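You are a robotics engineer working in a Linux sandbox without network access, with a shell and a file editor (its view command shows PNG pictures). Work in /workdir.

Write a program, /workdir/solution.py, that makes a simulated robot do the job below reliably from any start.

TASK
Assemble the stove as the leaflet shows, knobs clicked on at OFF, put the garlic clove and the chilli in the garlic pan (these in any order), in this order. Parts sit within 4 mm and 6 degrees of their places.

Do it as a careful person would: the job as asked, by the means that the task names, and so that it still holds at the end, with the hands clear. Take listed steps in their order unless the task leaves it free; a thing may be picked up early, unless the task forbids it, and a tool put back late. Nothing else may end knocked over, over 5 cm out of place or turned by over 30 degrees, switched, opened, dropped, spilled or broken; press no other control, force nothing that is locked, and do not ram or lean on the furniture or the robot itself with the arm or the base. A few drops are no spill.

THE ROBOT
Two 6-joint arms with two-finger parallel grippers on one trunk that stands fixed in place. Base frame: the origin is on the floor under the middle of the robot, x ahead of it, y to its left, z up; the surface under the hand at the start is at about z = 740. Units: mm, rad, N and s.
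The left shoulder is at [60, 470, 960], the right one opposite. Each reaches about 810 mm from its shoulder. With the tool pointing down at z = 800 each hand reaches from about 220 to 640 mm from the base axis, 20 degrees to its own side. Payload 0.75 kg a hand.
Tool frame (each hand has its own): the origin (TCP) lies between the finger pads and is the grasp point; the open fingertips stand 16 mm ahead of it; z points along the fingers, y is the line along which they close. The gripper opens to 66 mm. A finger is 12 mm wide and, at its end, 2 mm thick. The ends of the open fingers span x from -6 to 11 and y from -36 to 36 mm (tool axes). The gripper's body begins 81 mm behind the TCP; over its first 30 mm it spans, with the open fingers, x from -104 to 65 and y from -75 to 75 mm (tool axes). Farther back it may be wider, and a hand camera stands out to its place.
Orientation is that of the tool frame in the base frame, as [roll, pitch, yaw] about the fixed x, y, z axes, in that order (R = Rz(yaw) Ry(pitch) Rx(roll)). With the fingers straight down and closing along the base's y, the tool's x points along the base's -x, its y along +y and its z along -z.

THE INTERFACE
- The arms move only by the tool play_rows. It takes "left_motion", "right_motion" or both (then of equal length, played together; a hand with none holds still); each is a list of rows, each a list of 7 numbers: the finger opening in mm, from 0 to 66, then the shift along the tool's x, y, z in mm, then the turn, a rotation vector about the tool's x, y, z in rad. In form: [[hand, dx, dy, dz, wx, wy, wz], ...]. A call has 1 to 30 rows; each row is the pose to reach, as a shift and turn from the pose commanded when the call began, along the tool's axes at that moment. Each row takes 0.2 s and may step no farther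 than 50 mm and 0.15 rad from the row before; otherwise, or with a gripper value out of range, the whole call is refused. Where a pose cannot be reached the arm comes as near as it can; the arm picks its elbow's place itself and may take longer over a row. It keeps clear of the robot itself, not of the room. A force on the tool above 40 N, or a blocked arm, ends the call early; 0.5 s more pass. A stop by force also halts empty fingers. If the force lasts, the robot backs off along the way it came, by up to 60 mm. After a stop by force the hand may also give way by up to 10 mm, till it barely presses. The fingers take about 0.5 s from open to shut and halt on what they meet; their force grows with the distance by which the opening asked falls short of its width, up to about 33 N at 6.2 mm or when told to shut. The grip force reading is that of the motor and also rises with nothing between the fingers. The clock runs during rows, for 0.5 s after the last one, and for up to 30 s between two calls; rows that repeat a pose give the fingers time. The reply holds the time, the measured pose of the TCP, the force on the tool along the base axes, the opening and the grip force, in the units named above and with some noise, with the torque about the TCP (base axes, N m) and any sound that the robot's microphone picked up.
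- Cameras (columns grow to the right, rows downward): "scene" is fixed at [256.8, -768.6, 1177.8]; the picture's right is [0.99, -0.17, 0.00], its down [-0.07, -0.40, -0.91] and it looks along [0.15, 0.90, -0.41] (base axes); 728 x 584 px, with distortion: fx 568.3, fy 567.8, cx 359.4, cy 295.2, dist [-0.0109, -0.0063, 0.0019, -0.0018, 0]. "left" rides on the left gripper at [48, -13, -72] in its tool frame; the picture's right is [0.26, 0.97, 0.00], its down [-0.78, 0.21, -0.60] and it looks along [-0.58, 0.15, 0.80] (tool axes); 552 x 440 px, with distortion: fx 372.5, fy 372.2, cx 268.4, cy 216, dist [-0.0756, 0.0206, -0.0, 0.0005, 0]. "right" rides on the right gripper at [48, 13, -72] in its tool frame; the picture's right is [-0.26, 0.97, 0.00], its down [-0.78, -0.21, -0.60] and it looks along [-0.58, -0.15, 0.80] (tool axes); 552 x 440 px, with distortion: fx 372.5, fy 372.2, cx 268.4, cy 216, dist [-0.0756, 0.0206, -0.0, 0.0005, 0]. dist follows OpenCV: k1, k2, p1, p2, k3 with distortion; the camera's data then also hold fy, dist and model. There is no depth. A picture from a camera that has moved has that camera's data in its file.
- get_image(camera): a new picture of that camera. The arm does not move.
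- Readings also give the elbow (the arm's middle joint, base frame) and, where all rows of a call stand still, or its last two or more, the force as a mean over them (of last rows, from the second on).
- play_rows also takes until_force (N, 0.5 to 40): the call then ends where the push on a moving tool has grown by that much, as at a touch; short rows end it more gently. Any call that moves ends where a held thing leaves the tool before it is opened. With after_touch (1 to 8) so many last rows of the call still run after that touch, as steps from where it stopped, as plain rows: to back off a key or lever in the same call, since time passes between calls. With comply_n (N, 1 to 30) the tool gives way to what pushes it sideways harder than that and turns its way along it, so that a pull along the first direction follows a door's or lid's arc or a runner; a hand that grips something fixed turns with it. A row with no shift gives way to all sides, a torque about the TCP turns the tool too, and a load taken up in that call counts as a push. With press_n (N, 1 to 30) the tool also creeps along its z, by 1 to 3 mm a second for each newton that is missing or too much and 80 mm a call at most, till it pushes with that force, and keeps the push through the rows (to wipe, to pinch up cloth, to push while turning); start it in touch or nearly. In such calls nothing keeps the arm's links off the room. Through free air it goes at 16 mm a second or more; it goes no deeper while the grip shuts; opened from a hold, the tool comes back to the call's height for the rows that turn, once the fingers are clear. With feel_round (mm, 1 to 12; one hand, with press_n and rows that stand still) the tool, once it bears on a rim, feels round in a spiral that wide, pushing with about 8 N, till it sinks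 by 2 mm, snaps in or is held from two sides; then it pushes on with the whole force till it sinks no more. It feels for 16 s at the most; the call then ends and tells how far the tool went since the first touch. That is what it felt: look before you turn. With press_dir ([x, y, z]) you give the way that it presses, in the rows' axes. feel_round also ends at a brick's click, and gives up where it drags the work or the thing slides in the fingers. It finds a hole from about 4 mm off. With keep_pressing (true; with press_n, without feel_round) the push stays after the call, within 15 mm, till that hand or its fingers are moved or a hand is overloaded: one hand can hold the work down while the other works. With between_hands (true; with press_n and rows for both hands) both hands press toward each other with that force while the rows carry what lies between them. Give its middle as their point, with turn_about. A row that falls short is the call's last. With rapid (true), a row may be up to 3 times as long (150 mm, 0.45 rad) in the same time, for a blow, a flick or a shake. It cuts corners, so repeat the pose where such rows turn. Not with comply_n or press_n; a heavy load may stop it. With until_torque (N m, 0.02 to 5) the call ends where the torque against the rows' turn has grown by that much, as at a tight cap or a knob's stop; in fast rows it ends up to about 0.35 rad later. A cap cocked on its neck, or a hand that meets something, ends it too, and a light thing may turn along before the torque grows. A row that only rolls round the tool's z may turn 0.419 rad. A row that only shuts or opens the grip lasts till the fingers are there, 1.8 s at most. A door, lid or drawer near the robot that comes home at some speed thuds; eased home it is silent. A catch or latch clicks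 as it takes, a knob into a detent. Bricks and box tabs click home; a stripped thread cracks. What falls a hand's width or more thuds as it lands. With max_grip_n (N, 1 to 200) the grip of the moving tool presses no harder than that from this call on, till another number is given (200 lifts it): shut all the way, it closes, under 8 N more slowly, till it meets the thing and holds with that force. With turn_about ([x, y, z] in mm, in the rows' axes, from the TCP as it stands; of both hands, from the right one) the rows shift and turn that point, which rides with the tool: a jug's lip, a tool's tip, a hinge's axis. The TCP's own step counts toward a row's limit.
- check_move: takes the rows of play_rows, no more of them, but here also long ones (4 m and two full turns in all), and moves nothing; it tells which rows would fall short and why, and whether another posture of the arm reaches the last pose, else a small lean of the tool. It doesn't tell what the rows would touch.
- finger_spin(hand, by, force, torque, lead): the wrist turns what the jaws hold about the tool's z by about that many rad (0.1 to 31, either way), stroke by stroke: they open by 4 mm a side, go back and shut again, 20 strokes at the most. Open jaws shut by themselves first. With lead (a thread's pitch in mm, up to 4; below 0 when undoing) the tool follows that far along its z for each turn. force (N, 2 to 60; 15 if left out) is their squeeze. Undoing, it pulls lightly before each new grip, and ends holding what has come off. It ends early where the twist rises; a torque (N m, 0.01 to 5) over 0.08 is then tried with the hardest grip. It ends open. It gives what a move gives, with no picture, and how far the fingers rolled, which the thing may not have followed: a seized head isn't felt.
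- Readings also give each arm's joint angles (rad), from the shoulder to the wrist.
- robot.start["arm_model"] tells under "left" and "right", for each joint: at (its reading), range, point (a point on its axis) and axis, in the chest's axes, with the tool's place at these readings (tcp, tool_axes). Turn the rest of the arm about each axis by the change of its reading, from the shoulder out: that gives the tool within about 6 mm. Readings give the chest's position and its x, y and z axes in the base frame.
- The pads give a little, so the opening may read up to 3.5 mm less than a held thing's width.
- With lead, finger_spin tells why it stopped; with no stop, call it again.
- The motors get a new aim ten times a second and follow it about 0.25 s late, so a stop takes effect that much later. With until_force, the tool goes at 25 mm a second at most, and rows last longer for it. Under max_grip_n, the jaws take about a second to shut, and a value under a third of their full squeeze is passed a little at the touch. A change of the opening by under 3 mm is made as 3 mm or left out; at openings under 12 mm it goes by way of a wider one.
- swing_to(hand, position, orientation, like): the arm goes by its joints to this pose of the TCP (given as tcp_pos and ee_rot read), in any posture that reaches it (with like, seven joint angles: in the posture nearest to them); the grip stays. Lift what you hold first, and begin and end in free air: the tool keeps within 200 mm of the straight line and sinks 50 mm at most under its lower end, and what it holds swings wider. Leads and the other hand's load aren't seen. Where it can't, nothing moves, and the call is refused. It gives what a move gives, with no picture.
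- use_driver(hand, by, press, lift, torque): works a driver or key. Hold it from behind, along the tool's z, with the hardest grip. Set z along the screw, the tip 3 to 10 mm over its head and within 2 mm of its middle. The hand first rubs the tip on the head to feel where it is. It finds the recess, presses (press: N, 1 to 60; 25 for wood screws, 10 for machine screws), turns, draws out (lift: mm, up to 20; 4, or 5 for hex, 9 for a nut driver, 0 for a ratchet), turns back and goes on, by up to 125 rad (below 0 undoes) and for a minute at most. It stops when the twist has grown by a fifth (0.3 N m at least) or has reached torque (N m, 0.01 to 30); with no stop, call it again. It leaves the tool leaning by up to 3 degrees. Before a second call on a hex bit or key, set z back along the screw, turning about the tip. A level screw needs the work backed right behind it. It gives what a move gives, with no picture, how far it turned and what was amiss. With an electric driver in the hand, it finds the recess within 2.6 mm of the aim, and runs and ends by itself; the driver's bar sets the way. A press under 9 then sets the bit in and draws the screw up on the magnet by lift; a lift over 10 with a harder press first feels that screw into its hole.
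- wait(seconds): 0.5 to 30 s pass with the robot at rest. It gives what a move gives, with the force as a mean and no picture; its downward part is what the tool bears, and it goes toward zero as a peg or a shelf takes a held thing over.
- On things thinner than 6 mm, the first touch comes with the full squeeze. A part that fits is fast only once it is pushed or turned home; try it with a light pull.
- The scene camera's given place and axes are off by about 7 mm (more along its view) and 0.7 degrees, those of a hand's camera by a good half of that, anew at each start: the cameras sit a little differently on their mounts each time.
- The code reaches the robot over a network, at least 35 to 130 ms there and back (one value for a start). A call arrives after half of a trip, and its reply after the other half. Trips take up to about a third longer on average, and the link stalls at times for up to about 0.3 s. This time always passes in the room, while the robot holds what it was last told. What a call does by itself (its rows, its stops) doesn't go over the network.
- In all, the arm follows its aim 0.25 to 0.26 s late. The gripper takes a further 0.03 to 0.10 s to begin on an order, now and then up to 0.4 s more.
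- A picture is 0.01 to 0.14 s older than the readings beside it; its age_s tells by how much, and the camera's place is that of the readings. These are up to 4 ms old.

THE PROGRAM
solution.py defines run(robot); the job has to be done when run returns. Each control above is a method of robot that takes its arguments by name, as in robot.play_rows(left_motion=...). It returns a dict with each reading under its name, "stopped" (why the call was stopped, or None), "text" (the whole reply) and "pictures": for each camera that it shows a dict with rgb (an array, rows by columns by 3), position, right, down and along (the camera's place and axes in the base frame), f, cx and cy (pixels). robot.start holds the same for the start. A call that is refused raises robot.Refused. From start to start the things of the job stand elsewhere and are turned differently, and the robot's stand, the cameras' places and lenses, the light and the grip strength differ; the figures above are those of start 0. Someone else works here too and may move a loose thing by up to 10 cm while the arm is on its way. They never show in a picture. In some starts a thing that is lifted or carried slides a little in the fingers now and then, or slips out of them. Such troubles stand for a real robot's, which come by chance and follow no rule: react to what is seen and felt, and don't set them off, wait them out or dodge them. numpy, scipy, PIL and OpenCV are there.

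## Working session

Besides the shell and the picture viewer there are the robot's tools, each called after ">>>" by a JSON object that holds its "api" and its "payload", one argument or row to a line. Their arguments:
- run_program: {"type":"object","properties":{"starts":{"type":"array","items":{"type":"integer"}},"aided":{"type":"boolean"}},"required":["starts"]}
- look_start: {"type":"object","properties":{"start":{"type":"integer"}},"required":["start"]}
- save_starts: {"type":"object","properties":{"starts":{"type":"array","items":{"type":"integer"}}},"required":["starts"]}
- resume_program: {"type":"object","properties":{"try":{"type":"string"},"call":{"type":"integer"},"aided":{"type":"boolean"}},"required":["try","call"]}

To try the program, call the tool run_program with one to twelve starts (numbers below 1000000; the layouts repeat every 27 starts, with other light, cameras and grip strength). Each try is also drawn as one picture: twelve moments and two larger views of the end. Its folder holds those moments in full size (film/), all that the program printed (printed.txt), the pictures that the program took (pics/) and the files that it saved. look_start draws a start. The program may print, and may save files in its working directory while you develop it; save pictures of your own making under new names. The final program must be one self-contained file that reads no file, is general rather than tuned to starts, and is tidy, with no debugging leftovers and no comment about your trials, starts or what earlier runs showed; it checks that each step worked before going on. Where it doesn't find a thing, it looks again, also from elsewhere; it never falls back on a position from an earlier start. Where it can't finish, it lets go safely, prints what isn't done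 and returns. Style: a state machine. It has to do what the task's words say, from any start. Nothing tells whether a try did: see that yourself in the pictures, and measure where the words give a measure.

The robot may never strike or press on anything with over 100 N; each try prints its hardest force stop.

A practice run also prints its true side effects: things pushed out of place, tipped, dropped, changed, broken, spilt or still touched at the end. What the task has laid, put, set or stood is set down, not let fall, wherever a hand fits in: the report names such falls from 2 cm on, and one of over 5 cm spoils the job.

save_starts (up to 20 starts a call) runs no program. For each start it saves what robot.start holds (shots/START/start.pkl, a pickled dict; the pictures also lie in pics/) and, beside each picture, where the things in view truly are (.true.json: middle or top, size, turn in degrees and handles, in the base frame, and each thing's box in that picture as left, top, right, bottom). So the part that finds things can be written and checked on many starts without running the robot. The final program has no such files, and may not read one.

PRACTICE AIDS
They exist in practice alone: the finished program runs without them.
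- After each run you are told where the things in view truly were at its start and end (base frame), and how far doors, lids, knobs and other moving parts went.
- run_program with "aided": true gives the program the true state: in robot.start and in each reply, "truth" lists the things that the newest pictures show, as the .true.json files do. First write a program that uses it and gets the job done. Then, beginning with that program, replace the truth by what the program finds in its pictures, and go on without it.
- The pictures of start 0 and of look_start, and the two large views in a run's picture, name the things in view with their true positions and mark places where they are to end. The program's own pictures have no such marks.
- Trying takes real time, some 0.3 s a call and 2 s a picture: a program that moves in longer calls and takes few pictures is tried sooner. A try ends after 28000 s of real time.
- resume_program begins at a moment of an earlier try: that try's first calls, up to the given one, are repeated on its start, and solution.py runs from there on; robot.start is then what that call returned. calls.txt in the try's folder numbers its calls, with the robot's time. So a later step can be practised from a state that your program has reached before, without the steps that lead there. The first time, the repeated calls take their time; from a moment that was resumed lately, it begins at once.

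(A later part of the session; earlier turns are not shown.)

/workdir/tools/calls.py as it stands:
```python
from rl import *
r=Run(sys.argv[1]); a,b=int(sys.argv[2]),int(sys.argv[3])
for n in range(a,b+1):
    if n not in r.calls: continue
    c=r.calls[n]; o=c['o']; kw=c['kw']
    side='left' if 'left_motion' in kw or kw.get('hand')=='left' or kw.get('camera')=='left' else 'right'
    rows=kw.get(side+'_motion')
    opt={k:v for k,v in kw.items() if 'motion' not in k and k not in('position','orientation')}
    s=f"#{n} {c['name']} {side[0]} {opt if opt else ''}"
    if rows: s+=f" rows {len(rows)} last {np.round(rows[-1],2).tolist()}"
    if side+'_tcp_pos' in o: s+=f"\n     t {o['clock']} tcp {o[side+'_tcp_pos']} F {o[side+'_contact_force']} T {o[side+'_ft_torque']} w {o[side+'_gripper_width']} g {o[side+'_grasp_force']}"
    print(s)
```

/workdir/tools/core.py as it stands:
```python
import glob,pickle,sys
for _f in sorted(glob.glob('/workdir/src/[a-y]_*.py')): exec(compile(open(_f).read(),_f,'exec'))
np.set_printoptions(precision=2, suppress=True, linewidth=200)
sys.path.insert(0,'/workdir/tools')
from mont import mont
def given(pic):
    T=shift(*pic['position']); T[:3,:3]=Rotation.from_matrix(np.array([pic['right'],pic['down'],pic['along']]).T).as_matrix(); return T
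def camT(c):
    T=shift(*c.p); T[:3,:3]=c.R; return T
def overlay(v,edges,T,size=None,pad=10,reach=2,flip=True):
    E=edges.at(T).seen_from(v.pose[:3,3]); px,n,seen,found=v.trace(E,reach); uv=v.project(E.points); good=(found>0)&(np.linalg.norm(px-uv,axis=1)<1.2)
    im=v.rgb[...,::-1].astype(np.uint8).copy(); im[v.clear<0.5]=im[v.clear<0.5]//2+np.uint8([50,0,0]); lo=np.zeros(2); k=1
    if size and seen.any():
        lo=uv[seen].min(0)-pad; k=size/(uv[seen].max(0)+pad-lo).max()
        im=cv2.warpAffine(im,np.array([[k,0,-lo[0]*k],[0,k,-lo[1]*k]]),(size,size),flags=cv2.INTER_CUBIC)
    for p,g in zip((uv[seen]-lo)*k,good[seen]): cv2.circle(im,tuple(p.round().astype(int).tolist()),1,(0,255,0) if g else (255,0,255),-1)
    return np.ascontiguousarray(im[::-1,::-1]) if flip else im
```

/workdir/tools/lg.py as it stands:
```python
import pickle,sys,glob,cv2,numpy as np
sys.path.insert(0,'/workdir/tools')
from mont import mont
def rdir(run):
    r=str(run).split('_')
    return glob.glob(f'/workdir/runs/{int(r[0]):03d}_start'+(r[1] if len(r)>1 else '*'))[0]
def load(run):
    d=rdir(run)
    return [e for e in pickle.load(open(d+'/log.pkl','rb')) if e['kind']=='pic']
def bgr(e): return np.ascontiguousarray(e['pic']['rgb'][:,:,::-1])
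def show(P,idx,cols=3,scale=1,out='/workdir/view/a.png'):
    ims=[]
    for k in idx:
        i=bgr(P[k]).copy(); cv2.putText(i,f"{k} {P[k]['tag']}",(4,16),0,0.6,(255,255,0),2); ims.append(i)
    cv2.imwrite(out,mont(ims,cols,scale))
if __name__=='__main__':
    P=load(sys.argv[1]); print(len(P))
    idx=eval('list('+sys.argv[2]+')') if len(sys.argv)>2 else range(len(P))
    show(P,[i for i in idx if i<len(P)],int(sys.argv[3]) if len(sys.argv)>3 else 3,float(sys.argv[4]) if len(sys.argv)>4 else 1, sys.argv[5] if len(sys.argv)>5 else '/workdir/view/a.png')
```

```bash
cd /workdir; cat src/e_parts.py src/f_scene.py
```

```text
# ---------------------------------------------------------------- the kinds of parts

class Solid:
    """An upright block with rounded corners in its owner's frame, or a ring round a hollow that flares upward."""

    def __init__(self, top, radius=0.0, half=(0, 0), at=(0, 0), yaw=0.0, hollow=-np.inf, flare=0.0):
        self.top, self.radius, self.half, self.hollow, self.flare = top, radius, np.array(half), hollow, flare
        self.pose = turn(z=yaw) @ shift(*at)

    def distance(self, points):
        local = (points - self.pose[:3, 3]) @ self.pose[:3, :3]
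        plan, heights = local[:, :2], local[:, 2]
        beyond = np.abs(plan) - self.half
        aside = np.linalg.norm(np.maximum(beyond, 0), axis=1) + np.minimum(beyond.max(1), 0) - self.radius
        within = (self.hollow + self.flare * heights - np.linalg.norm(plan, axis=1)) / np.hypot(1, self.flare)
        return np.max([aside, within, heights - self.top, -heights], 0)

    def corners(self):
        ways = apply(turn(z=np.pi / 16), circle(1, 0))
        plan = ways * self.radius + np.sign(ways) * np.r_[self.half, 0]
        if self.half.any():
            plan = path(plan, step=25, closed=True).points
        return apply(self.pose, np.r_[plan, plan + [0, 0, self.top]])


def pinch(point, past, tilt=0.0, slope=0.0):
    """Tool pose that pinches across y at a point, with the fingertips that far past it.

    The fingers lean by tilt about the line of closing, and that line rises toward -y by slope.
    """
    return shift(*point) @ turn(x=-slope) @ turn(y=tilt) @ DOWN @ shift(-PADS_X, 0, past - TIPS_Z)


def pinches(point, lowest, ways, tilts):
    """Level pinches round a point whose fingertips reach down to the height lowest."""
    return [upright(*point, way) @ pinch((0, 0, 0), (point[2] - lowest - 5 * abs(np.sin(tilt))) / np.cos(tilt), tilt)
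            for way in ways for tilt in tilts]


def rim_pinches(radius, height, past, slope, bearings, tilts):
    """Pinches on a sloping wall, with the hand either way round."""
    return [turn(z=bearing - np.pi / 2) @ pinch((0, radius, height), past, tilt, slope)
            @ shift(PADS_X) @ turn(z=flip) @ shift(-PADS_X)
            for bearing in bearings for tilt in tilts for flip in (0, np.pi)]


def slope_of(grasp):
    return np.arcsin(abs(grasp[2, 1]))


ROUND = np.arange(24) * np.pi / 12
BOTH_WAYS = (0, np.pi)
TILTS = (0, -0.15, 0.15, -0.3, 0.3, -0.45, -0.58, -0.7, -0.82)


class Kind:
    """What a sort of part looks like, the room that it takes and how it is held.

    A mark is the part of its edges that tells the heading of an otherwise round thing; slack is by how many
    mm its outline may differ from the model, and hue bounds the ratios of red to green and to blue on it.
    A thing that is held by its rim droops till the rim has about the slope hang, and lands on its far edge
    first, whose radius and height are its heel. An open-work thing has bars that fingers can reach between,
    and a light one lines up with fingers that close on it askew.
    """

    def __init__(self, name, edges, solids, grasps, width, gape, period=0.0, mark=None, slack=0.4, hue=None,
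                 contrast=0.03, force=200.0, levels=(TRAY_Z, TOP_Z), hang=None, heel=None, rim=None, guesses=4,
                 bars=None, light=False):
        self.name, self.body, self.mark, self.solids, self.grasps = name, edges, mark, solids, grasps
        self.width, self.gape, self.period, self.slack, self.hue, self.force = width, gape, period, slack, hue, force
        self.contrast, self.levels, self.hang, self.edges = contrast, levels, hang, edges + mark if mark else edges
        self.heel, self.rim, self.bars, self.light = heel, rim, bars or solids, light
        self.corners = np.concatenate([solid.corners() for solid in solids])
        self.radius = np.linalg.norm(self.corners[:, :2], axis=1).max()
        self.height = self.corners[:, 2].max()
        self.focus = (self.corners.min(0) + self.corners.max(0)) / 2
        self.cell = float(np.clip(np.linalg.norm(edges.points[:, :2], axis=1).max() / 18, 1.3, 3.0))
        self.pattern = self.edges[::max(1, len(self.edges.points) // 90) | 1]
        self.stances = headings(np.arange(0, period, min(0.2, 2.2 * self.cell / self.radius)) if period else [0.0])
        self.guises, self.guesses, self.sway, self.odds, self.waist = [self], guesses, 0.01, 0.0, None

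    def may_lie(self, tilts, spins=(0.0,), **changes):
        """Adds the guise of such a thing after a fall, leaning by one of the tilts after a spin about its own axis.

        A guise with a waist has to be stood up again: it is pinched at that height, and falls onto its foot
        when it is let go leaning by less than its tipping.
        """
        guise = copy.copy(self)
        guise.stances, guise.guesses, guise.sway, guise.odds = [], 12, 0.12, -0.08
        vars(guise).update(changes)
        for tilt, spin in itertools.product(tilts, spins):
            pose = turn(x=tilt) @ turn(z=spin) @ shift(z=-self.height / 2)
            pose[2, 3] -= apply(pose, guise.corners)[:, 2].min()
            count = max(21, 2.2 * self.radius / self.cell) if self.period else 1 + 21 * np.sin(tilt)
            guise.stances += [yaw @ pose for yaw in headings(np.linspace(0, 2 * np.pi, round(count), endpoint=False))]
        self.guises.append(guise)

    def may_topple(self, figure, tilts, spins=(0.0,), **changes):
        self.may_lie(tilts, spins, **dict(
            dict(edges=figure, pattern=figure, body=figure, mark=None, corners=np.concatenate(figure.pieces),
                 cell=1.6, guesses=120, slack=0.7, force=15.0), **changes))

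    def opening(self, twist):
        """How wide the fingers are opened that come at the thing askew by this angle."""
        return min(OPEN, self.gape + self.radius * np.sin(abs(twist)))

    def reaches(self, view, pose, miss):
        """How many pixels to seek for the edges, round by round, if the pose may be that many mm off."""
        scale = view.lens[0, 0] / np.linalg.norm(view.pose[:3, 3] - pose[:3, 3])
        last = max(2.0, self.slack * scale / 0.6)
        return np.geomspace(max(miss * scale, 2 * last), last, 4)

    def refine(self, views, pose, spread):
        spread = np.array(spread) * [1, 1, 1, 1, 1, 1 if self.period else 1e-3]
        return fit(views, self.edges, pose, spread, self.reaches(views[0], pose, 1.5 * spread[0]))

    def merit(self, view, match, share=0.77):
        """From 0 to 1: how sure it is that the match shows such a thing, of which that share should be in view."""
        seen, found = match.shares(slice(len(self.body.points)), self.contrast)
        points = apply(match.pose, self.body.points)
        if self.hue and view.off_hue(view.project(points), self.hue).sum() >= 0.55 * view.shows(points).sum():
            return 0.0
        return found * min(1.0, 0.5 + 0.5 * seen / share) * (seen > 0.3 * share)

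    def marked(self, match):
        """From 0 to 1: how sure the heading of the match is; it is enough that one kind of the mark's edges shows."""
        kinds = self.mark.kinds if self.mark else ()
        shares = (match.shares(len(self.body.points) + np.flatnonzero(kinds == kind), 0.08) for kind in set(kinds))
        return max((found * min(1.0, 2 * seen) for seen, found in shares), default=1.0)

    def candidates(self, view, centre, radius):
        """Things of this kind that seem to stand about centre, the best first."""
        things, spread = [], (3 if self.waist else 4,) * 2 + (1.3 + 20 * self.sway, self.sway, self.sway, 0.15)
        for pose in view.search(self.pattern, centre, radius, self.stances, self.cell, self.guesses, 0.5, self.hue):
            match = self.refine([view], pose, spread)
            if self.mark and self.period and self.merit(view, match) > 0.4:
                foot = match.pose[:3, 3]
                turned = [self.refine([view], upright(*foot, heading(guess)), (2, 2, 1, self.sway, self.sway, 0.15))
                          for guess in view.search(self.mark, foot, self.cell, self.stances, self.cell, 3, 0.4)]
                match = max(turned + [match], key=lambda each: self.marked(each) + self.merit(view, each))
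            things.append(Thing(self, match.pose, self.merit(view, match), self.marked(match) > 0.55))
        return sorted(things, key=Thing.rank, reverse=True)

    def confirm(self, pose, view, views):
        """The thing that one of the views shows at this pose, as all of them place it."""
        ray, spread = unit(pose[:3, 3] - view.pose[:3, 3]), (2, 2, 2, self.sway, self.sway, 0.1)
        pose = max((self.refine(views, moved(pose, depth * ray), spread) for depth in np.arange(-24, 25, 8)),
                   key=lambda match: match.found).pose
        matches = [self.refine([each], pose, (1, 1, 1, 0.02, 0.02, 0.02)) for each in views]
        merits = sorted(self.merit(each, match, 0.55) for each, match in zip(views, matches))
        plausible = min(abs(lean(stance) - lean(pose)) for stance in self.stances) < 0.3
        headed = np.median([self.marked(match) for match in matches]) > 0.55
        return Thing(self, pose, plausible * np.mean(merits[1:] + merits), headed)

    def near(self, view, frame, pose, spread, tries=120):
        """The thing that the view shows about this pose, which may be off by the spread along the frame's axes."""
        edges = self.edges.seen_from(apply(inverse(pose), view.pose[:3, 3])).at(inverse(frame) @ pose)
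        reaches = self.reaches(view, pose, 3.5)
        starts = np.random.default_rng(0).normal(size=(tries, 6)) * np.linspace(0, 3, tries)[:, None] ** 0.5
        expected = fit([view], self.edges, pose, [1e-3] * 6, reaches[-1:])
        share = np.clip(0.8 * expected.shares(slice(len(self.body.points)), FAINT)[0], 0.1, 0.4)
        unmarked = expected.shares(slice(len(self.body.points), None), FAINT)[0] < 0.3
        best, most = None, -np.inf
        for count, start in enumerate(starts):
            match = fit([view], edges, frame, spread, reaches, start * spread)
            strain = np.linalg.norm(to_vector(inverse(frame) @ match.pose) / spread)
            match.pose = match.pose @ inverse(frame) @ pose
            thing = Thing(self, match.pose, self.merit(view, match, share), unmarked or self.marked(match) > 0.5)
            if thing.rank() - 0.02 * strain > most:
                best, most = thing, thing.rank() - 0.02 * strain
            if best.headed and best.merit > 0.92 - 0.002 * count:
                break
        return best


class Thing:
    """A part that has been seen: how sure that is, whether its heading is known and which step it serves."""

    def __init__(self, kind, pose, merit=1.0, headed=True):
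        self.kind, self.pose, self.merit, self.headed = kind, pose, merit, headed
        self.step = None

    def rank(self):
        return self.merit + 0.2 * self.headed + self.kind.odds

    def middle(self):
        return apply(self.pose, (0, 0, self.kind.height / 2))

    def focus(self):
        return apply(self.pose, self.kind.focus)

    def bottom(self):
        return apply(self.pose, self.kind.corners)[:, 2].min()

    def distance(self, points, closely=False):
        local = apply(inverse(self.pose), points)
        return np.min([solid.distance(local) for solid in (self.kind.bars if closely else self.kind.solids)], axis=0)

    def hulls(self):
        return [apply(self.pose, solid.corners()) for solid in self.kind.solids]

    def clashes(self, other):
        """Whether the two claim the same place."""
        here, there = self.pose[:3, 3], other.pose[:3, 3]
        middles = np.array([here + [0, 0, 9], there + [0, 0, 9]])
        return abs(here[2] - there[2]) < 10 and min(np.linalg.norm(here - there) - 18, other.distance(middles)[0],
                                                    self.distance(middles)[1]) < 0


def lathed(*profile):
    """Corners of a round body with these (radius, height) pairs."""
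    return np.concatenate([circle(radius, z, 28) for radius, z in profile])


def head(name, crown, spigot, bore):
    edges = (ring(bore, 43.5, DARK, count=20) + ring(spigot - 1.4, 43.5, count=36) + ring(crown, 36.6)
             + ring(spigot, 37, outward=1, up=0, count=36) + ring(crown, 25.5, outward=1, up=-0.2))
    kind = Kind(name, edges, [Solid(43.5, crown)], pinches((0, 0, 31), 23, ROUND, TILTS), 2 * crown,
                min(OPEN, 2 * crown + 14), force=8.0)
    figure = Figure([lathed((17, 0), (17, 17.5)), lathed((17, 17.5), (crown, 26.2), (crown, 36.8)),
                     lathed((spigot, 36.8), (spigot, 42), (spigot - 1.4, 43.5))], ANY,
                    ring(bore + 0.5, 43.5, count=16), ring(spigot - 1.4, 43.5, count=20),
                    ring(17, 0, up=-1, count=20), ring(bore + 1.9, 0, up=-1, count=16))
    kind.may_topple(figure, np.linspace(0.3, np.pi, 11), waist=31, tipping=0.4, hue=((0.9, 1.0), (1.4, 2.0)))
    return kind


def cap(name, radius, shoulder_z, foot_z, *top):
    edges = joined([ring(radius, shoulder_z, WARM, -1, 0.35, 60), ring(radius - 0.1, foot_z, WARM, 1, -0.05, 60), *top])
    kind = Kind(name, edges, [Solid(11, radius)], pinches((0, 0, 4), 1, ROUND, TILTS), 2 * radius,
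                min(OPEN, 2 * radius + 14), slack=0.6, hue=((1.0, 1.3), (2.0, 30)), contrast=0.08, force=6.0)
    disc, recess = [lathed((radius, 0), (radius, 8), (radius - 3, 10.5))], ring(radius - 6, 0, up=-1, count=36)
    figure = Figure(disc, WARM)
    kind.may_topple(figure, (0.4, 0.7, 1.0), waist=4.5, tipping=1.15, guesses=20, odds=-0.15)
    kind.may_topple(Figure(disc, WARM, recess), (2.2, 2.5, 2.8, np.pi), waist=4.5, tipping=1.15, guesses=20,
                    body=figure, mark=recess, odds=0.12)
    return kind


def food(name, outline, half_length, hue, contrast):
    kind = Kind(name, rounded(outline, 9, WARM), [Solid(18, 10, (half_length - 10, 0))],
                pinches((-4, 0, 9), 2.5, BOTH_WAYS, TILTS), 19, 36, 2 * np.pi, slack=2.0, hue=hue, contrast=contrast,
                force=5.0, levels=(TRAY_Z, TOP_Z, GRATE_Z + 3), guesses=20, light=True)
    mirrored = rounded(np.array(outline)[::-1] * [1, -1, 1], 9, WARM)
    kind.may_lie([0.0], edges=mirrored, pattern=mirrored, body=mirrored, guesses=20, sway=0.01, odds=0.0)
    return kind


def support_edges():
    arms = []
    for k in range(8):
        inner, outer = (51, 126) if k % 2 else (34.4, 90)
        lines = [path([(inner, 1.8), (inner, -1.8)], 33.6, DARK, face=(1, 0, 0.3))]
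        for side in (1, -1):
            lines += [path([(inner + 1, 1.8 * side), (outer - 8, 1.8 * side)], 33.6, side, 5.5, (0, -side, 0.3)),
                      path([(inner + 1, 1.8 * side), (outer - 14, 1.8 * side)], 24.1, side, 5.5, (0, side, 0))]
            if k % 2 == 0:
                lines.append(rod((88.3, 8 * side, 3), (88.3, 80 * side, 3), 2.7, DARK, 8))
        arms.append(joined(lines).at(turn(z=k * np.pi / 4)))
    return joined(arms)


def handle_edges():
    """The handle's outline as it shows against wood, and that of its bright top."""
    core, top = (path(side[::-1], kind=LIGHT, step=6) + path(np.multiply(side, [1, -1, 1]), kind=LIGHT, step=6)
                 for side in ([(97, 4.1, 38.5), (125, 5.3, 44.7), (160, 6.5, 50.5), (205, 5.8, 57.5)],
                              [(112, 4.9, 43.8), (160, 7.6, 52.5), (198, 7.6, 58.5)]))
    return (Edges(core.points, core.directions, COLD, girths=-3.1) + top).at(turn(z=-0.012))


SPOON_SIDE = np.array([(-109.6, 2.5, 3), (-105.2, 6.6, 4), (20, 6.7, 4), (31.5, 7.7, 4), (41.3, 11.9, 3),
                       (53.7, 17.2, 3), (68, 20.9, 3), (82.4, 21.7, 3), (95, 19.4, 3), (105.1, 12.3, 3),
                       (110.3, 4, 3)])
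GARLIC_OUTLINE = [(-18, 4, 3), (-14.4, -4.3, 5), (-8.2, -8.9, 8), (-1, -10.5, 8), (7.2, -7.4, 6), (13.3, -1.2, 3),
                  (17.8, 6.3, 1), (8.1, 7.8, 4), (-2, 9.4, 7), (-12, 10, 6)]
CHILLI_OUTLINE = [(-28.1, 2.8, 5), (-25.1, -3.1, 7), (-19.1, -7.2, 8), (-7.9, -9, 8), (3.9, -8, 7), (17.1, -3.7, 4),
                  (29.7, 4.6, 1), (15, 5.6, 3.5), (-2, 6.6, 7), (-21.2, 9.7, 8), (-26, 8, 6)]
HANDLE_SIDE = np.array([125.0, 8.4, 43.0])

BOWL = Kind("drip bowl", ring(75.8, 25.5, count=72) + ring(32.7, 2.5, count=48)
            + ring(50.7, 2.5, outward=-0.7, up=0.7, count=48) + ring(76, 17.5, outward=1, up=-0.1, count=48),
            [Solid(27, 76, hollow=48, flare=1.0)], rim_pinches(71.8, 21.0, 10, 0.77, ROUND, (0, -0.3, 0.3)), 8, 18,
            hang=1.17, heel=(76, 17.5), rim=(73, 0, 25))
LARGE_HEAD, SMALL_HEAD = head("large burner head", 28, 21.3, 8.1), head("small burner head", 22, 15.5, 6.6)
LARGE_CAP = cap("large burner cap", 28.6, 9.4, 0)
SMALL_CAP = cap("small burner cap", 22.8, 7.6, -1.2, ring(13, 9.7, count=20))
SUPPORT = Kind("pan support", support_edges(), [Solid(34, half=(91, 91))],
               [turn(z=way) @ grasp for way in ROUND[::6] for grasp in pinches((43, 0, 29), 20, BOTH_WAYS, TILTS)],
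               4, 28, np.pi / 2, bars=[Solid(6, 3, (0, 88), (88, 0), way) for way in ROUND[::6]]
               + [Solid(34, 3, (29 + 9 * (k % 2), 0), (62 + 26 * (k % 2), 0), way) for k, way in enumerate(ROUND[::3])])
KNOB = Kind("stove knob", rounded_ring(19.2, 2.3, 4.7, DARK, 60)[np.abs(circle(1, 0, 60)[:, 1]) > 0.4],
            [Solid(8, 19), Solid(25, 2, (15, 4))], pinches((0, 0, 17), 9, BOTH_WAYS, TILTS), 11, 30, 2 * np.pi,
            path(rectangle(7, 1.55), 25, LIGHT, 2.0, closed=True).at(shift(9)), slack=0.7, contrast=0.06,
            force=10.0, light=True)
SPOON = Kind("stirring spoon", rounded(np.r_[SPOON_SIDE * [1, -1, 1], SPOON_SIDE[::-1]], 6, WARM, 5),
             [Solid(11, 7.5, (102, 0)), Solid(11, 22, (8, 0), (80, 0))],
             [grasp for x in (8, -25, -55, -80) for grasp in pinches((x, 0, 5), 1, BOTH_WAYS, TILTS)], 14, 28,
             2 * np.pi, slack=0.9, hue=((1.1, 1.5), (2.2, 8)), contrast=0.1, force=18.0, levels=(TRAY_Z + 8, GRATE_Z))
PAN = Kind("garlic pan", ring(86.3, 33.9, count=72) + ring(81.3, 33.4, [ANY, DARK] * 30, count=60),
           [Solid(38, 87, hollow=66), Solid(61, 10, (62, 0), (145, 0))],
           [grasp for slope in (0.5, 0.35) for grasp in rim_pinches(
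               78.5, 25, 12, slope, np.radians(np.arange(20, 341, 8)), np.linspace(-0.625, 0.625, 11))], 5, 26,
           2 * np.pi, handle_edges(), slack=0.8, levels=(TABLE_Z, GRATE_Z), hang=0.6, heel=(65, 0), rim=(86, 0, 30))
GARLIC = food("garlic clove", GARLIC_OUTLINE, 18, ((0.9, 1.0), (1.45, 2.6)), 0.04)
CHILLI = food("chilli", CHILLI_OUTLINE, 30, ((2.0, 2.0), (30, 30)), 0.25)

BOWL.may_lie((0.15, 0.35, 0.55), guesses=25)
SUPPORT.may_lie((0.2, 0.4), (0, np.pi / 4))
SPOON.may_lie([0.25], (-np.pi / 2, np.pi / 2))
PAN.may_lie([0.0])
KNOB.may_topple(Figure([lathed((19.5, 0), (17.7, 8)), box_points((-17.3, 17.3), (-5.5, 5.5), (8, 25))], DARK),
                (0.5, 1.0, 1.5, 1.85, 2.25, 2.7, np.pi), (0, np.pi / 2), waist=5, tipping=0.8, width=38, gape=54)


# ---------------------------------------------------------------- what stands where, and ways round it

HAND_BODY = np.r_[box_points((-30, 0, 33), np.linspace(-78, 78, 9), (-76, -105)),
                  box_points((47, 68), (-28, 0, 28), (-70, -97)),
                  box_points((-112, -85, -55), (-30, 0, 30), (-95, -140)),
                  box_points((-35, 35), (-35, 35), (-140, -180, -220))]
FINGER_BODY = np.array([(-2, 1, 14), (8, 1, 14), (3, 3, 14), (-8, 2, 0), (12, 2, 0), (3, 10, 0), (-15, 3, -20),
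                        (16, 3, -20), (3, 19, -20), (-24, 4, -42), (28, 4, -42), (-20, 27, -42), (26, 27, -42)], float)


class Scene:
    """The things seen so far, in the stove's frame."""

    BODY = Solid(TOP_Z - 2, half=(HALF_DEPTH, HALF_WIDTH))
    SPINDLE = Solid(TOP_Z + 11, 3, at=(SPINDLE_X, SIDE_Y))
    PEDESTAL = Solid(868, half=(185, 900))
    LEAFLET_X, LEAFLET_LEAN = 400.0, 0.25

    def __init__(self):
        self.things, self.vacated = [], []
        self.to_base = np.eye(4)

    def add(self, new):
        """Takes a thing in unless a surer one holds its place."""
        rivals = [thing for thing in self.things if thing.clashes(new)]
        if all(thing.step is None and thing.rank() < new.rank() for thing in rivals):
            self.things = [thing for thing in self.things if thing not in rivals] + [new]

    def admits(self, new):
        """Whether the thing could be resting there, and isn't a known one of about its size."""
        alike = (thing for thing in self.things if 0.6 < thing.kind.radius / new.kind.radius < 1.7)
        return (TABLE_Z - 8 < new.bottom() < self.floor(new.middle()) + 35
                and all(np.linalg.norm(thing.middle() - new.middle()) > 17 for thing in alike))

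    def clearings(self, thing):
        """Level spots with room for the thing: the nearest that parts were taken from, and the stove's panel."""
        def clear(spots):
            return [spot for spot in spots if self.distance(circle(thing.kind.radius, 14) + spot, thing).min() > 8]

        return clear(sorted(self.vacated, key=lambda spot: np.linalg.norm(spot - thing.middle())))[:3] + clear([PANEL])

    def floor(self, point):
        """The height of the table, the stove or the parts on it at this spot."""
        fitted = copy.copy(self)
        fitted.things = [thing for thing in self.things if thing.step and thing.step.done]
        column = np.array([(point[0], point[1], z) for z in np.arange(TABLE_Z, TABLE_Z + 160, 2.0)])
        return column[fitted.distance(column) <= 0, 2].max()

    def distance(self, points, but=None, closely=False):
        """How far each point is from the table, the stove and all known things but one."""
        folded = np.c_[points[:, 0], np.abs(points[:, 1]), points[:, 2]]
        in_well = np.linalg.norm(folded[:, :2] - [BURNER_X, SIDE_Y], axis=1) < 64
        distances = [points[:, 2] - TABLE_Z - 1, self.BODY.distance(points) + 24 * in_well,
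                     self.SPINDLE.distance(folded), self.PEDESTAL.distance(apply(self.to_base, points)),
                     self.LEAFLET_X + self.LEAFLET_LEAN * (points[:, 2] - TABLE_Z) - points[:, 0]]
        low, high = points.min(0) - 40, points.max(0) + 40
        for thing in self.things:
            middle, size = thing.pose[:3, 3], thing.kind.radius + thing.kind.height
            if thing is not but and np.all(middle + size > low) and np.all(middle - size < high):
                distances.append(thing.distance(points, closely))
        return np.min(distances, axis=0)

    def room(self, tools, points, but=None, closely=False):
        """The least room round these points of the tool frame at any of these poses."""
        return self.distance(np.concatenate([apply(tool, points) for tool in tools]), but, closely).min()


def fingers(opening):
    return np.concatenate(finger_pair(FINGER_BODY, opening))


def hand(opening):
    return np.r_[HAND_BODY, fingers(opening)]


def aimed(arm, target, distance, swing, pitch, row=-0.2):
    """Tool pose that shows the target from that far off, at that height in the picture."""
    toward = np.asarray(target) - arm.shoulder
    tool = turn(z=np.arctan2(toward[1], toward[0]) + swing) @ turn(y=-pitch) @ DOWN
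    return moved(tool, target - apply(tool @ arm.calibration.mount, distance * unit(np.array([0, row, 1]))))


def viewpoint(arm, scene, target, distance, swing=0.0, pitch=-0.35, exposed=False):
    """The free and reachable pose for a look at the target that comes nearest to this swing and pitch.

    The elbow stays bent, as a stretched arm's readings are less true. If the target is to be exposed, nothing known
    may stand in the line of sight.
    """
    choices = itertools.product((0, -0.4, 0.4, -0.8, 0.8), np.arange(-0.6, 0.95, 0.1), (1, 1.2, 1.45, 1.75, 0.85))
    for more, tilt, scale in sorted(choices, key=lambda c: abs(c[0]) + 1.5 * abs(c[1] - pitch) + 2 * abs(c[2] - 1)):
        pose = aimed(arm, target, distance * scale, swing + more, tilt)
        easy = arm.reaches(pose) and arm.joints_for(pose)[2] > BENT_ELBOW
        if easy and pose[2, 3] > TABLE_Z + 85 and scene.room([pose], hand(OPEN)) > 30:
            sight = np.linspace(target, (pose @ arm.calibration.mount)[:3, 3], 30)
            room = scene.distance(sight, closely=True)
            if not exposed or room[4:].min() > min(room[0], 14) - 2:
                return pose
    return None


def route(arm, scene, goal, load, clearance):
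    """Poses that lead to the goal: up as far as need be, across, with a load straight if that can be, and down."""
    start, points, pace = arm.pose, hand(max(arm.width, arm.opening)), 0.6 if load else 1.0
    if load:
        points = np.r_[points, apply(inverse(start) @ load.pose, load.kind.corners)]
    best, most = None, -np.inf
    for height in min(start[2, 3], goal[2, 3]) + np.arange(0, 260, 12):
        ends = [moved(pose, (0, 0, max(0.0, height - pose[2, 3]))) for pose in (start, goal)]
        first, last = arm.joints_near(ends[0], arm.joints), arm.joints_near(ends[1], arm.joints_for(goal))
        count = int(np.max(np.abs(last - first) / [0.07, 0.08, 0.1, 0.12, 0.12, 0.13]) / pace) + 2
        across = [arm.drift @ arm.calibration.tool(joints) for joints in np.linspace(first, last, count)]
        if load:
            line = np.linspace(across[0][:3, 3], across[-1][:3, 3], count)
            straight = [moved(pose, point - pose[:3, 3]) for pose, point in zip(across, line)]
            across = straight if all(map(arm.reaches, straight)) else across
        room = scene.room(across, points, load)
        if room > most:
            best, most = across, room
        if room >= clearance:
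            break
    return arm.line(start, best[0], 22 * pace)[:-1] + best + arm.line(best[-1], goal, 20 * pace)
```

```bash
cd /workdir/tools; cat rl.py; python calls.py 35_159 570 615 | cut -c1-200; ls ../runs/035_start159/pics | tail -n 150 | head -n 40 | tr '\n' ' '
```

```text
from core import *
import json
from lg import rdir
class Run:
    def __init__(s,name):
        s.dir=rdir(name); s.log=pickle.load(open(s.dir+'/log.pkl','rb')); s.start=int(s.dir.split('start')[1])
        s.calls={e['n']:e for e in s.log if e['t']=='call'}
        s.views={}
        for e in s.log:
            if e['t']=='view': s.views[(e['n'],e['side'])]=e
        from lay import truth
        s.t0=truth(s.start%27); b=s.t0['table stove body'][0]; s.S=upright(b[0],b[1],0,np.radians(b[3]+90))
    def pic(s,n,side):
        if n==0: f=f'{s.dir}/pics/000_{side}'
        else:
            fs=sorted((x for x in glob.glob(s.dir+'/pics/*.png') if not x.split('/')[-1].startswith('000_')),key=lambda x:int(x.split('/')[-1].split('_')[0])); ns=[k for k in sorted(s.calls) if s.calls[k]['name']=='get_image']
            f=fs[ns.index(n)][:-4]; assert f.endswith(side)
        p=json.load(open(f+'.json')); p['rgb']=cv2.imread(f+'.png')[...,::-1].copy(); return p
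    def view(s,n,side=None):
        side=side or s.calls[n]['kw']['camera']; e=s.views[(n,side)]; tool=e['pose']@inverse(e['mount'])
        v=View(s.pic(n,side),e['pose']).without(apply(tool,h) for h in finger_pair(FINGER_HULL,e['width'])); v.tool=tool; v.e=e; v.n=n; return v
    def truth(s,n=None):
        out=[]
        for t in s.calls[n]['o'].get('truth',[]):
            if 'centre' in t: out.append((t['name'],apply(inverse(s.S),t['centre']),np.radians(t.get('yaw',0))-heading(s.S),t))
        return out
def label(im,t):
    im=np.ascontiguousarray(im); cv2.putText(im,str(t),(4,14),0,0.5,(0,0,0),3); cv2.putText(im,str(t),(4,14),0,0.5,(255,255,0),1); return im
class Fake:
    def __init__(s,st): s.start=pickle.load(open(f'/workdir/shots/{st%27}/start.pkl','rb'))
def recal(r,side,verbose=False):
    a=Arm(Fake(r.start),side); ks=[k for k,s in sorted(r.views) if s==side and not r.views[(k,s)].get('tag')]
    if side=='left': ks=ks[:10]
    shots=[(r.pic(k,side),r.views[(k,side)]['joints']) for k in ks]
    a.calibration.origin=r.views[(ks[-1],side)]['foot']; a.calibration.adopt(a.calibration.errors); n=calibrate(a,shots); a.ks=ks; a.shots=shots
    return a
def survey(name):
    import os
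    r=Run(name); f=f'/workdir/view/cal_{name}.pkl'
    if not os.path.exists(f): pickle.dump({s:(lambda c:(c.origin,c.errors))(recal(r,s).calibration) for s in ('left','right')},open(f,'wb'))
    C=pickle.load(open(f,'rb')); out=[]
    for (n,side),e in sorted(r.views.items()):
        if e.get('tag'):
            a=Arm(Fake(r.start),side); a.calibration.origin=C[side][0]; a.calibration.adopt(C[side][1]); v=a.view(r.pic(n,side),e['joints']); v.n=n; v.side=side; out.append(v)
    return r,out
def tr(r):
    return [(k,apply(inverse(r.S),p[:3]),np.radians(p[3])-heading(r.S)) for k,l in r.t0.items() for p in l]
#570 play_rows l  rows 5 last [36.0, -2.14, -1.23, 23.59, -0.0, -0.0, 0.0]
     t 1084.8 tcp [228.9, 106.2, 827.9] F [0.1, -0.8, 1.2] T [0.06, 0.02, -0.02] w 35.6 g 0.1
#571 play_rows l  rows 2 last [36.0, 3.25, 9.53, -12.18, -0.04, 0.0, 0.0]
     t 1085.9 tcp [229.7, 104.7, 830.0] F [0.5, -0.1, -2.9] T [0.0, 0.01, 0.04] w 35.6 g 0.1
#572 play_rows l {'max_grip_n': 5.0} rows 4 last [0.0, -4.24, -3.76, 4.71, 0.02, -0.0, 0.0]
     t 1087.5 tcp [229.5, 105.0, 830.5] F [0.6, 0.2, 1.8] T [0.05, -0.01, 0.02] w 18.2 g 5.1
#573 play_rows l  rows 6 last [0.0, 5.65, 4.57, -26.35, -0.01, 0.0, -0.0]
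     t 1089.3 tcp [228.9, 104.3, 850.7] F [-0.2, -0.1, -3.0] T [-0.09, -0.1, 0.06] w 18.2 g 5.4
#574 play_rows l  rows 22 last [0.0, 160.84, -41.72, -0.52, 0.13, 0.03, -0.5]
     t 1091.7 tcp [245.0, 111.4, 935.2] F [-0.5, 1.3, 0.2] T [0.04, 0.06, -0.06] w 0.0 g 25.4
#575 swing_to l {'hand': 'left'}
     t 1092.5 tcp [244.5, 111.6, 935.3] F [-1.3, 2.4, -0.7] T [-0.03, -0.05, 0.01] w 0.0 g 26.0
#576 play_rows l {'max_grip_n': 200.0} rows 4 last [36.0, -0.88, -0.14, -0.38, 0.0, -0.0, -0.0]
     t 1093.9 tcp [244.3, 111.2, 935.4] F [-1.3, 0.5, -1.0] T [-0.05, -0.02, 0.02] w 36.1 g 0.0
#577 play_rows l  rows 7 last [36.0, 1.92, 4.31, -52.15, -0.02, 0.0, -0.0]
     t 1095.9 tcp [238.6, 109.4, 980.1] F [-0.1, 0.1, -3.1] T [-0.07, -0.06, 0.01] w 36.1 g 0.0
#578 play_rows l  rows 30 last [66.0, 5.07, 3.95, 12.59, 0.37, -0.07, -2.07]
     t 1102.5 tcp [243.4, 104.0, 977.9] F [-3.1, 4.8, -1.8] T [-0.07, -0.03, -0.04] w 66.0 g 0.1
#579 play_rows l  rows 13 last [66.0, -4.17, -0.63, -3.22, 0.07, 0.1, -0.77]
     t 1105.7 tcp [246.1, 100.9, 980.1] F [-3.4, 3.5, -1.5] T [-0.01, -0.06, -0.01] w 66.0 g 0.0
#580 get_image l {'camera': 'left'}
#581 play_rows l  rows 16 last [66.0, -55.43, -59.75, 5.39, -0.31, -0.01, 1.03]
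     t 1111.6 tcp [303.0, 42.7, 961.0] F [-4.0, 7.9, -2.9] T [-0.11, -0.01, 0.02] w 66.0 g 0.0
#582 get_image l {'camera': 'left'}
#583 play_rows l  rows 19 last [66.0, -2.13, 10.98, -2.76, 0.32, 0.0, -1.08]
     t 1116.5 tcp [311.9, 41.2, 956.4] F [2.8, -5.2, 0.2] T [-0.01, -0.07, -0.04] w 66.0 g 0.0
#584 get_image l {'camera': 'left'}
#585 play_rows l  rows 30 last [66.0, 12.84, 6.96, -1.0, -0.56, -0.06, 1.96]
     t 1123.7 tcp [301.3, 48.7, 961.8] F [3.8, -7.3, 0.1] T [0.04, -0.01, 0.09] w 66.0 g 0.0
#586 play_rows l  rows 5 last [66.0, 0.41, -0.13, -2.78, -0.03, 0.03, 0.21]
     t 1125.3 tcp [301.3, 49.1, 964.3] F [2.3, -2.8, -0.6] T [-0.08, -0.01, 0.02] w 66.0 g 0.1
#587 get_image l {'camera': 'left'}
#588 play_rows l  rows 18 last [66.0, -5.63, -103.91, 74.54, 0.38, 0.11, -0.99]
     t 1131.0 tcp [229.9, 118.0, 896.6] F [0.8, -1.4, 2.4] T [0.01, 0.05, -0.06] w 66.0 g 0.1
#589 get_image l {'camera': 'left'}
#590 play_rows l  rows 17 last [66.0, 4.84, 5.14, -5.13, 0.37, -0.11, -1.04]
     t 1135.5 tcp [232.1, 124.3, 895.0] F [2.4, -4.4, -1.4] T [0.02, 0.02, -0.1] w 66.0 g 0.0
#591 get_image l {'camera': 'left'}
#592 play_rows l  rows 30 last [66.0, 9.07, 15.3, -2.61, -0.63, -0.01, 2.15]
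     t 1142.7 tcp [227.2, 140.5, 900.0] F [0.9, -4.2, -0.1] T [0.0, 0.04, 0.11] w 66.0 g 0.2
#593 play_rows l  rows 1 last [66.0, 0.0, 0.0, 0.0, 0.0, 0.0, 0.0]
     t 1143.5 tcp [227.1, 140.6, 900.0] F [1.7, -4.4, -1.5] T [0.01, 0.01, 0.08] w 66.0 g 0.1
#594 get_image l {'camera': 'left'}
#595 play_rows l  rows 6 last [66.0, 30.97, 30.53, -84.01, -0.0, -0.0, -0.05]
     t 1147.8 tcp [243.4, 128.2, 986.8] F [-1.2, 0.9, -2.4] T [-0.06, -0.02, 0.05] w 66.0 g 0.0
#596 get_image l {'camera': 'left'}
#597 play_rows l  rows 11 last [66.0, 0.89, 116.53, -1.36, 0.2, -0.06, -0.82]
     t 1152.9 tcp [336.5, 57.3, 1003.2] F [-5.1, 6.8, -2.7] T [0.0, -0.06, -0.05] w 66.0 g 0.1
#598 get_image l {'camera': 'left'}
#599 play_rows l  rows 30 last [66.0, -52.63, 33.0, 55.14, 0.57, 0.05, -2.01]
     t 1160.3 tcp [383.4, 20.8, 946.7] F [1.4, -1.6, 0.9] T [0.07, -0.03, -0.09] w 66.0 g 0.1
#600 play_rows l  rows 5 last [66.0, -3.91, -5.97, 2.81, 0.03, 0.04, -0.22]
     t 1161.9 tcp [388.0, 17.8, 942.4] F [1.3, -2.2, 1.9] T [0.04, -0.02, -0.06] w 66.0 g 0.1
#601 get_image l {'camera': 'left'}
#602 play_rows l  rows 30 last [66.0, 5.92, 30.01, -52.92, -0.38, -0.24, 2.01]
     t 1169.4 tcp [373.3, 50.2, 978.2] F [1.6, -3.4, -0.7] T [0.02, 0.05, 0.08] w 66.0 g 0.0
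#603 play_rows l  rows 17 last [66.0, 17.97, 5.71, -28.17, -0.13, 0.16, 0.99]
     t 1173.4 tcp [368.6, 68.1, 1008.1] F [2.8, -4.7, 0.8] T [0.05, 0.04, 0.07] w 66.0 g 0.1
#604 get_image l {'camera': 'left'}
#605 play_rows l  rows 16 last [66.0, -37.56, -136.48, 14.64, 0.39, 0.1, -1.46]
     t 1178.3 tcp [237.7, 106.4, 980.9] F [3.0, -5.1, -0.3] T [-0.01, -0.05, -0.05] w 66.0 g 0.0
#606 get_image l {'camera': 'left'}
#607 play_rows l  rows 17 last [66.0, 4.44, -67.97, 75.35, -0.34, 0.01, 1.17]
     t 1184.5 tcp [182.6, 64.7, 913.4] F [0.7, -2.7, 1.6] T [0.01, 0.06, 0.05] w 66.0 g 0.0
#608 get_image l {'camera': 'left'}
#609 play_rows l  rows 10 last [66.0, 143.96, -33.57, 37.65, 0.2, -0.01, -0.68]
     t 1189.8 tcp [184.4, 216.4, 914.8] F [1.3, -3.4, -0.5] T [0.03, 0.05, -0.11] w 66.0 g 0.0
#610 get_image l {'camera': 'left'}
#611 play_rows l  rows 8 last [66.0, -103.51, -10.32, -36.46, -0.02, 0.0, 0.06]
     t 1194.4 tcp [223.1, 118.6, 924.2] F [-2.3, 4.9, -0.2] T [-0.13, -0.05, 0.09] w 66.0 g 0.2
#612 get_image l {'camera': 'left'}
#613 play_rows l  rows 17 last [66.0, 0.42, 9.52, -0.77, 0.32, -0.0, -1.09]
     t 1199.3 tcp [230.8, 118.1, 922.0] F [1.8, -5.1, -0.3] T [0.04, -0.01, -0.09] w 66.0 g 0.0
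#614 get_image l {'camera': 'left'}
#615 play_rows l  rows 30 last [66.0, 13.37, 4.48, -1.71, -0.63, -0.01, 2.16]
     t 1206.9 tcp [220.9, 124.6, 926.6] F [1.0, -3.7, -1.0] T [-0.08, 0.03, 0.07] w 66.0 g 0.1
652_left.json 652_left.png 655_left.json 655_left.png 658_left.json 658_left.png 660_left.json 660_left.png 662_left.json 662_left.png 664_left.json 664_left.png 666_left.json 666_left.png 668_left.json 668_left.png 671_left.json 671_left.png 674_left.json 674_left.png 676_left.json 676_left.png 679_left.json 679_left.png 681_left.json 681_left.png 683_left.json 683_left.png 685_left.json 685_left.png 687_left.json 687_left.png 689_left.json 689_left.png 691_left.json 691_left.png 693_left.json 693_left.png 696_left.json 696_left.png 
```

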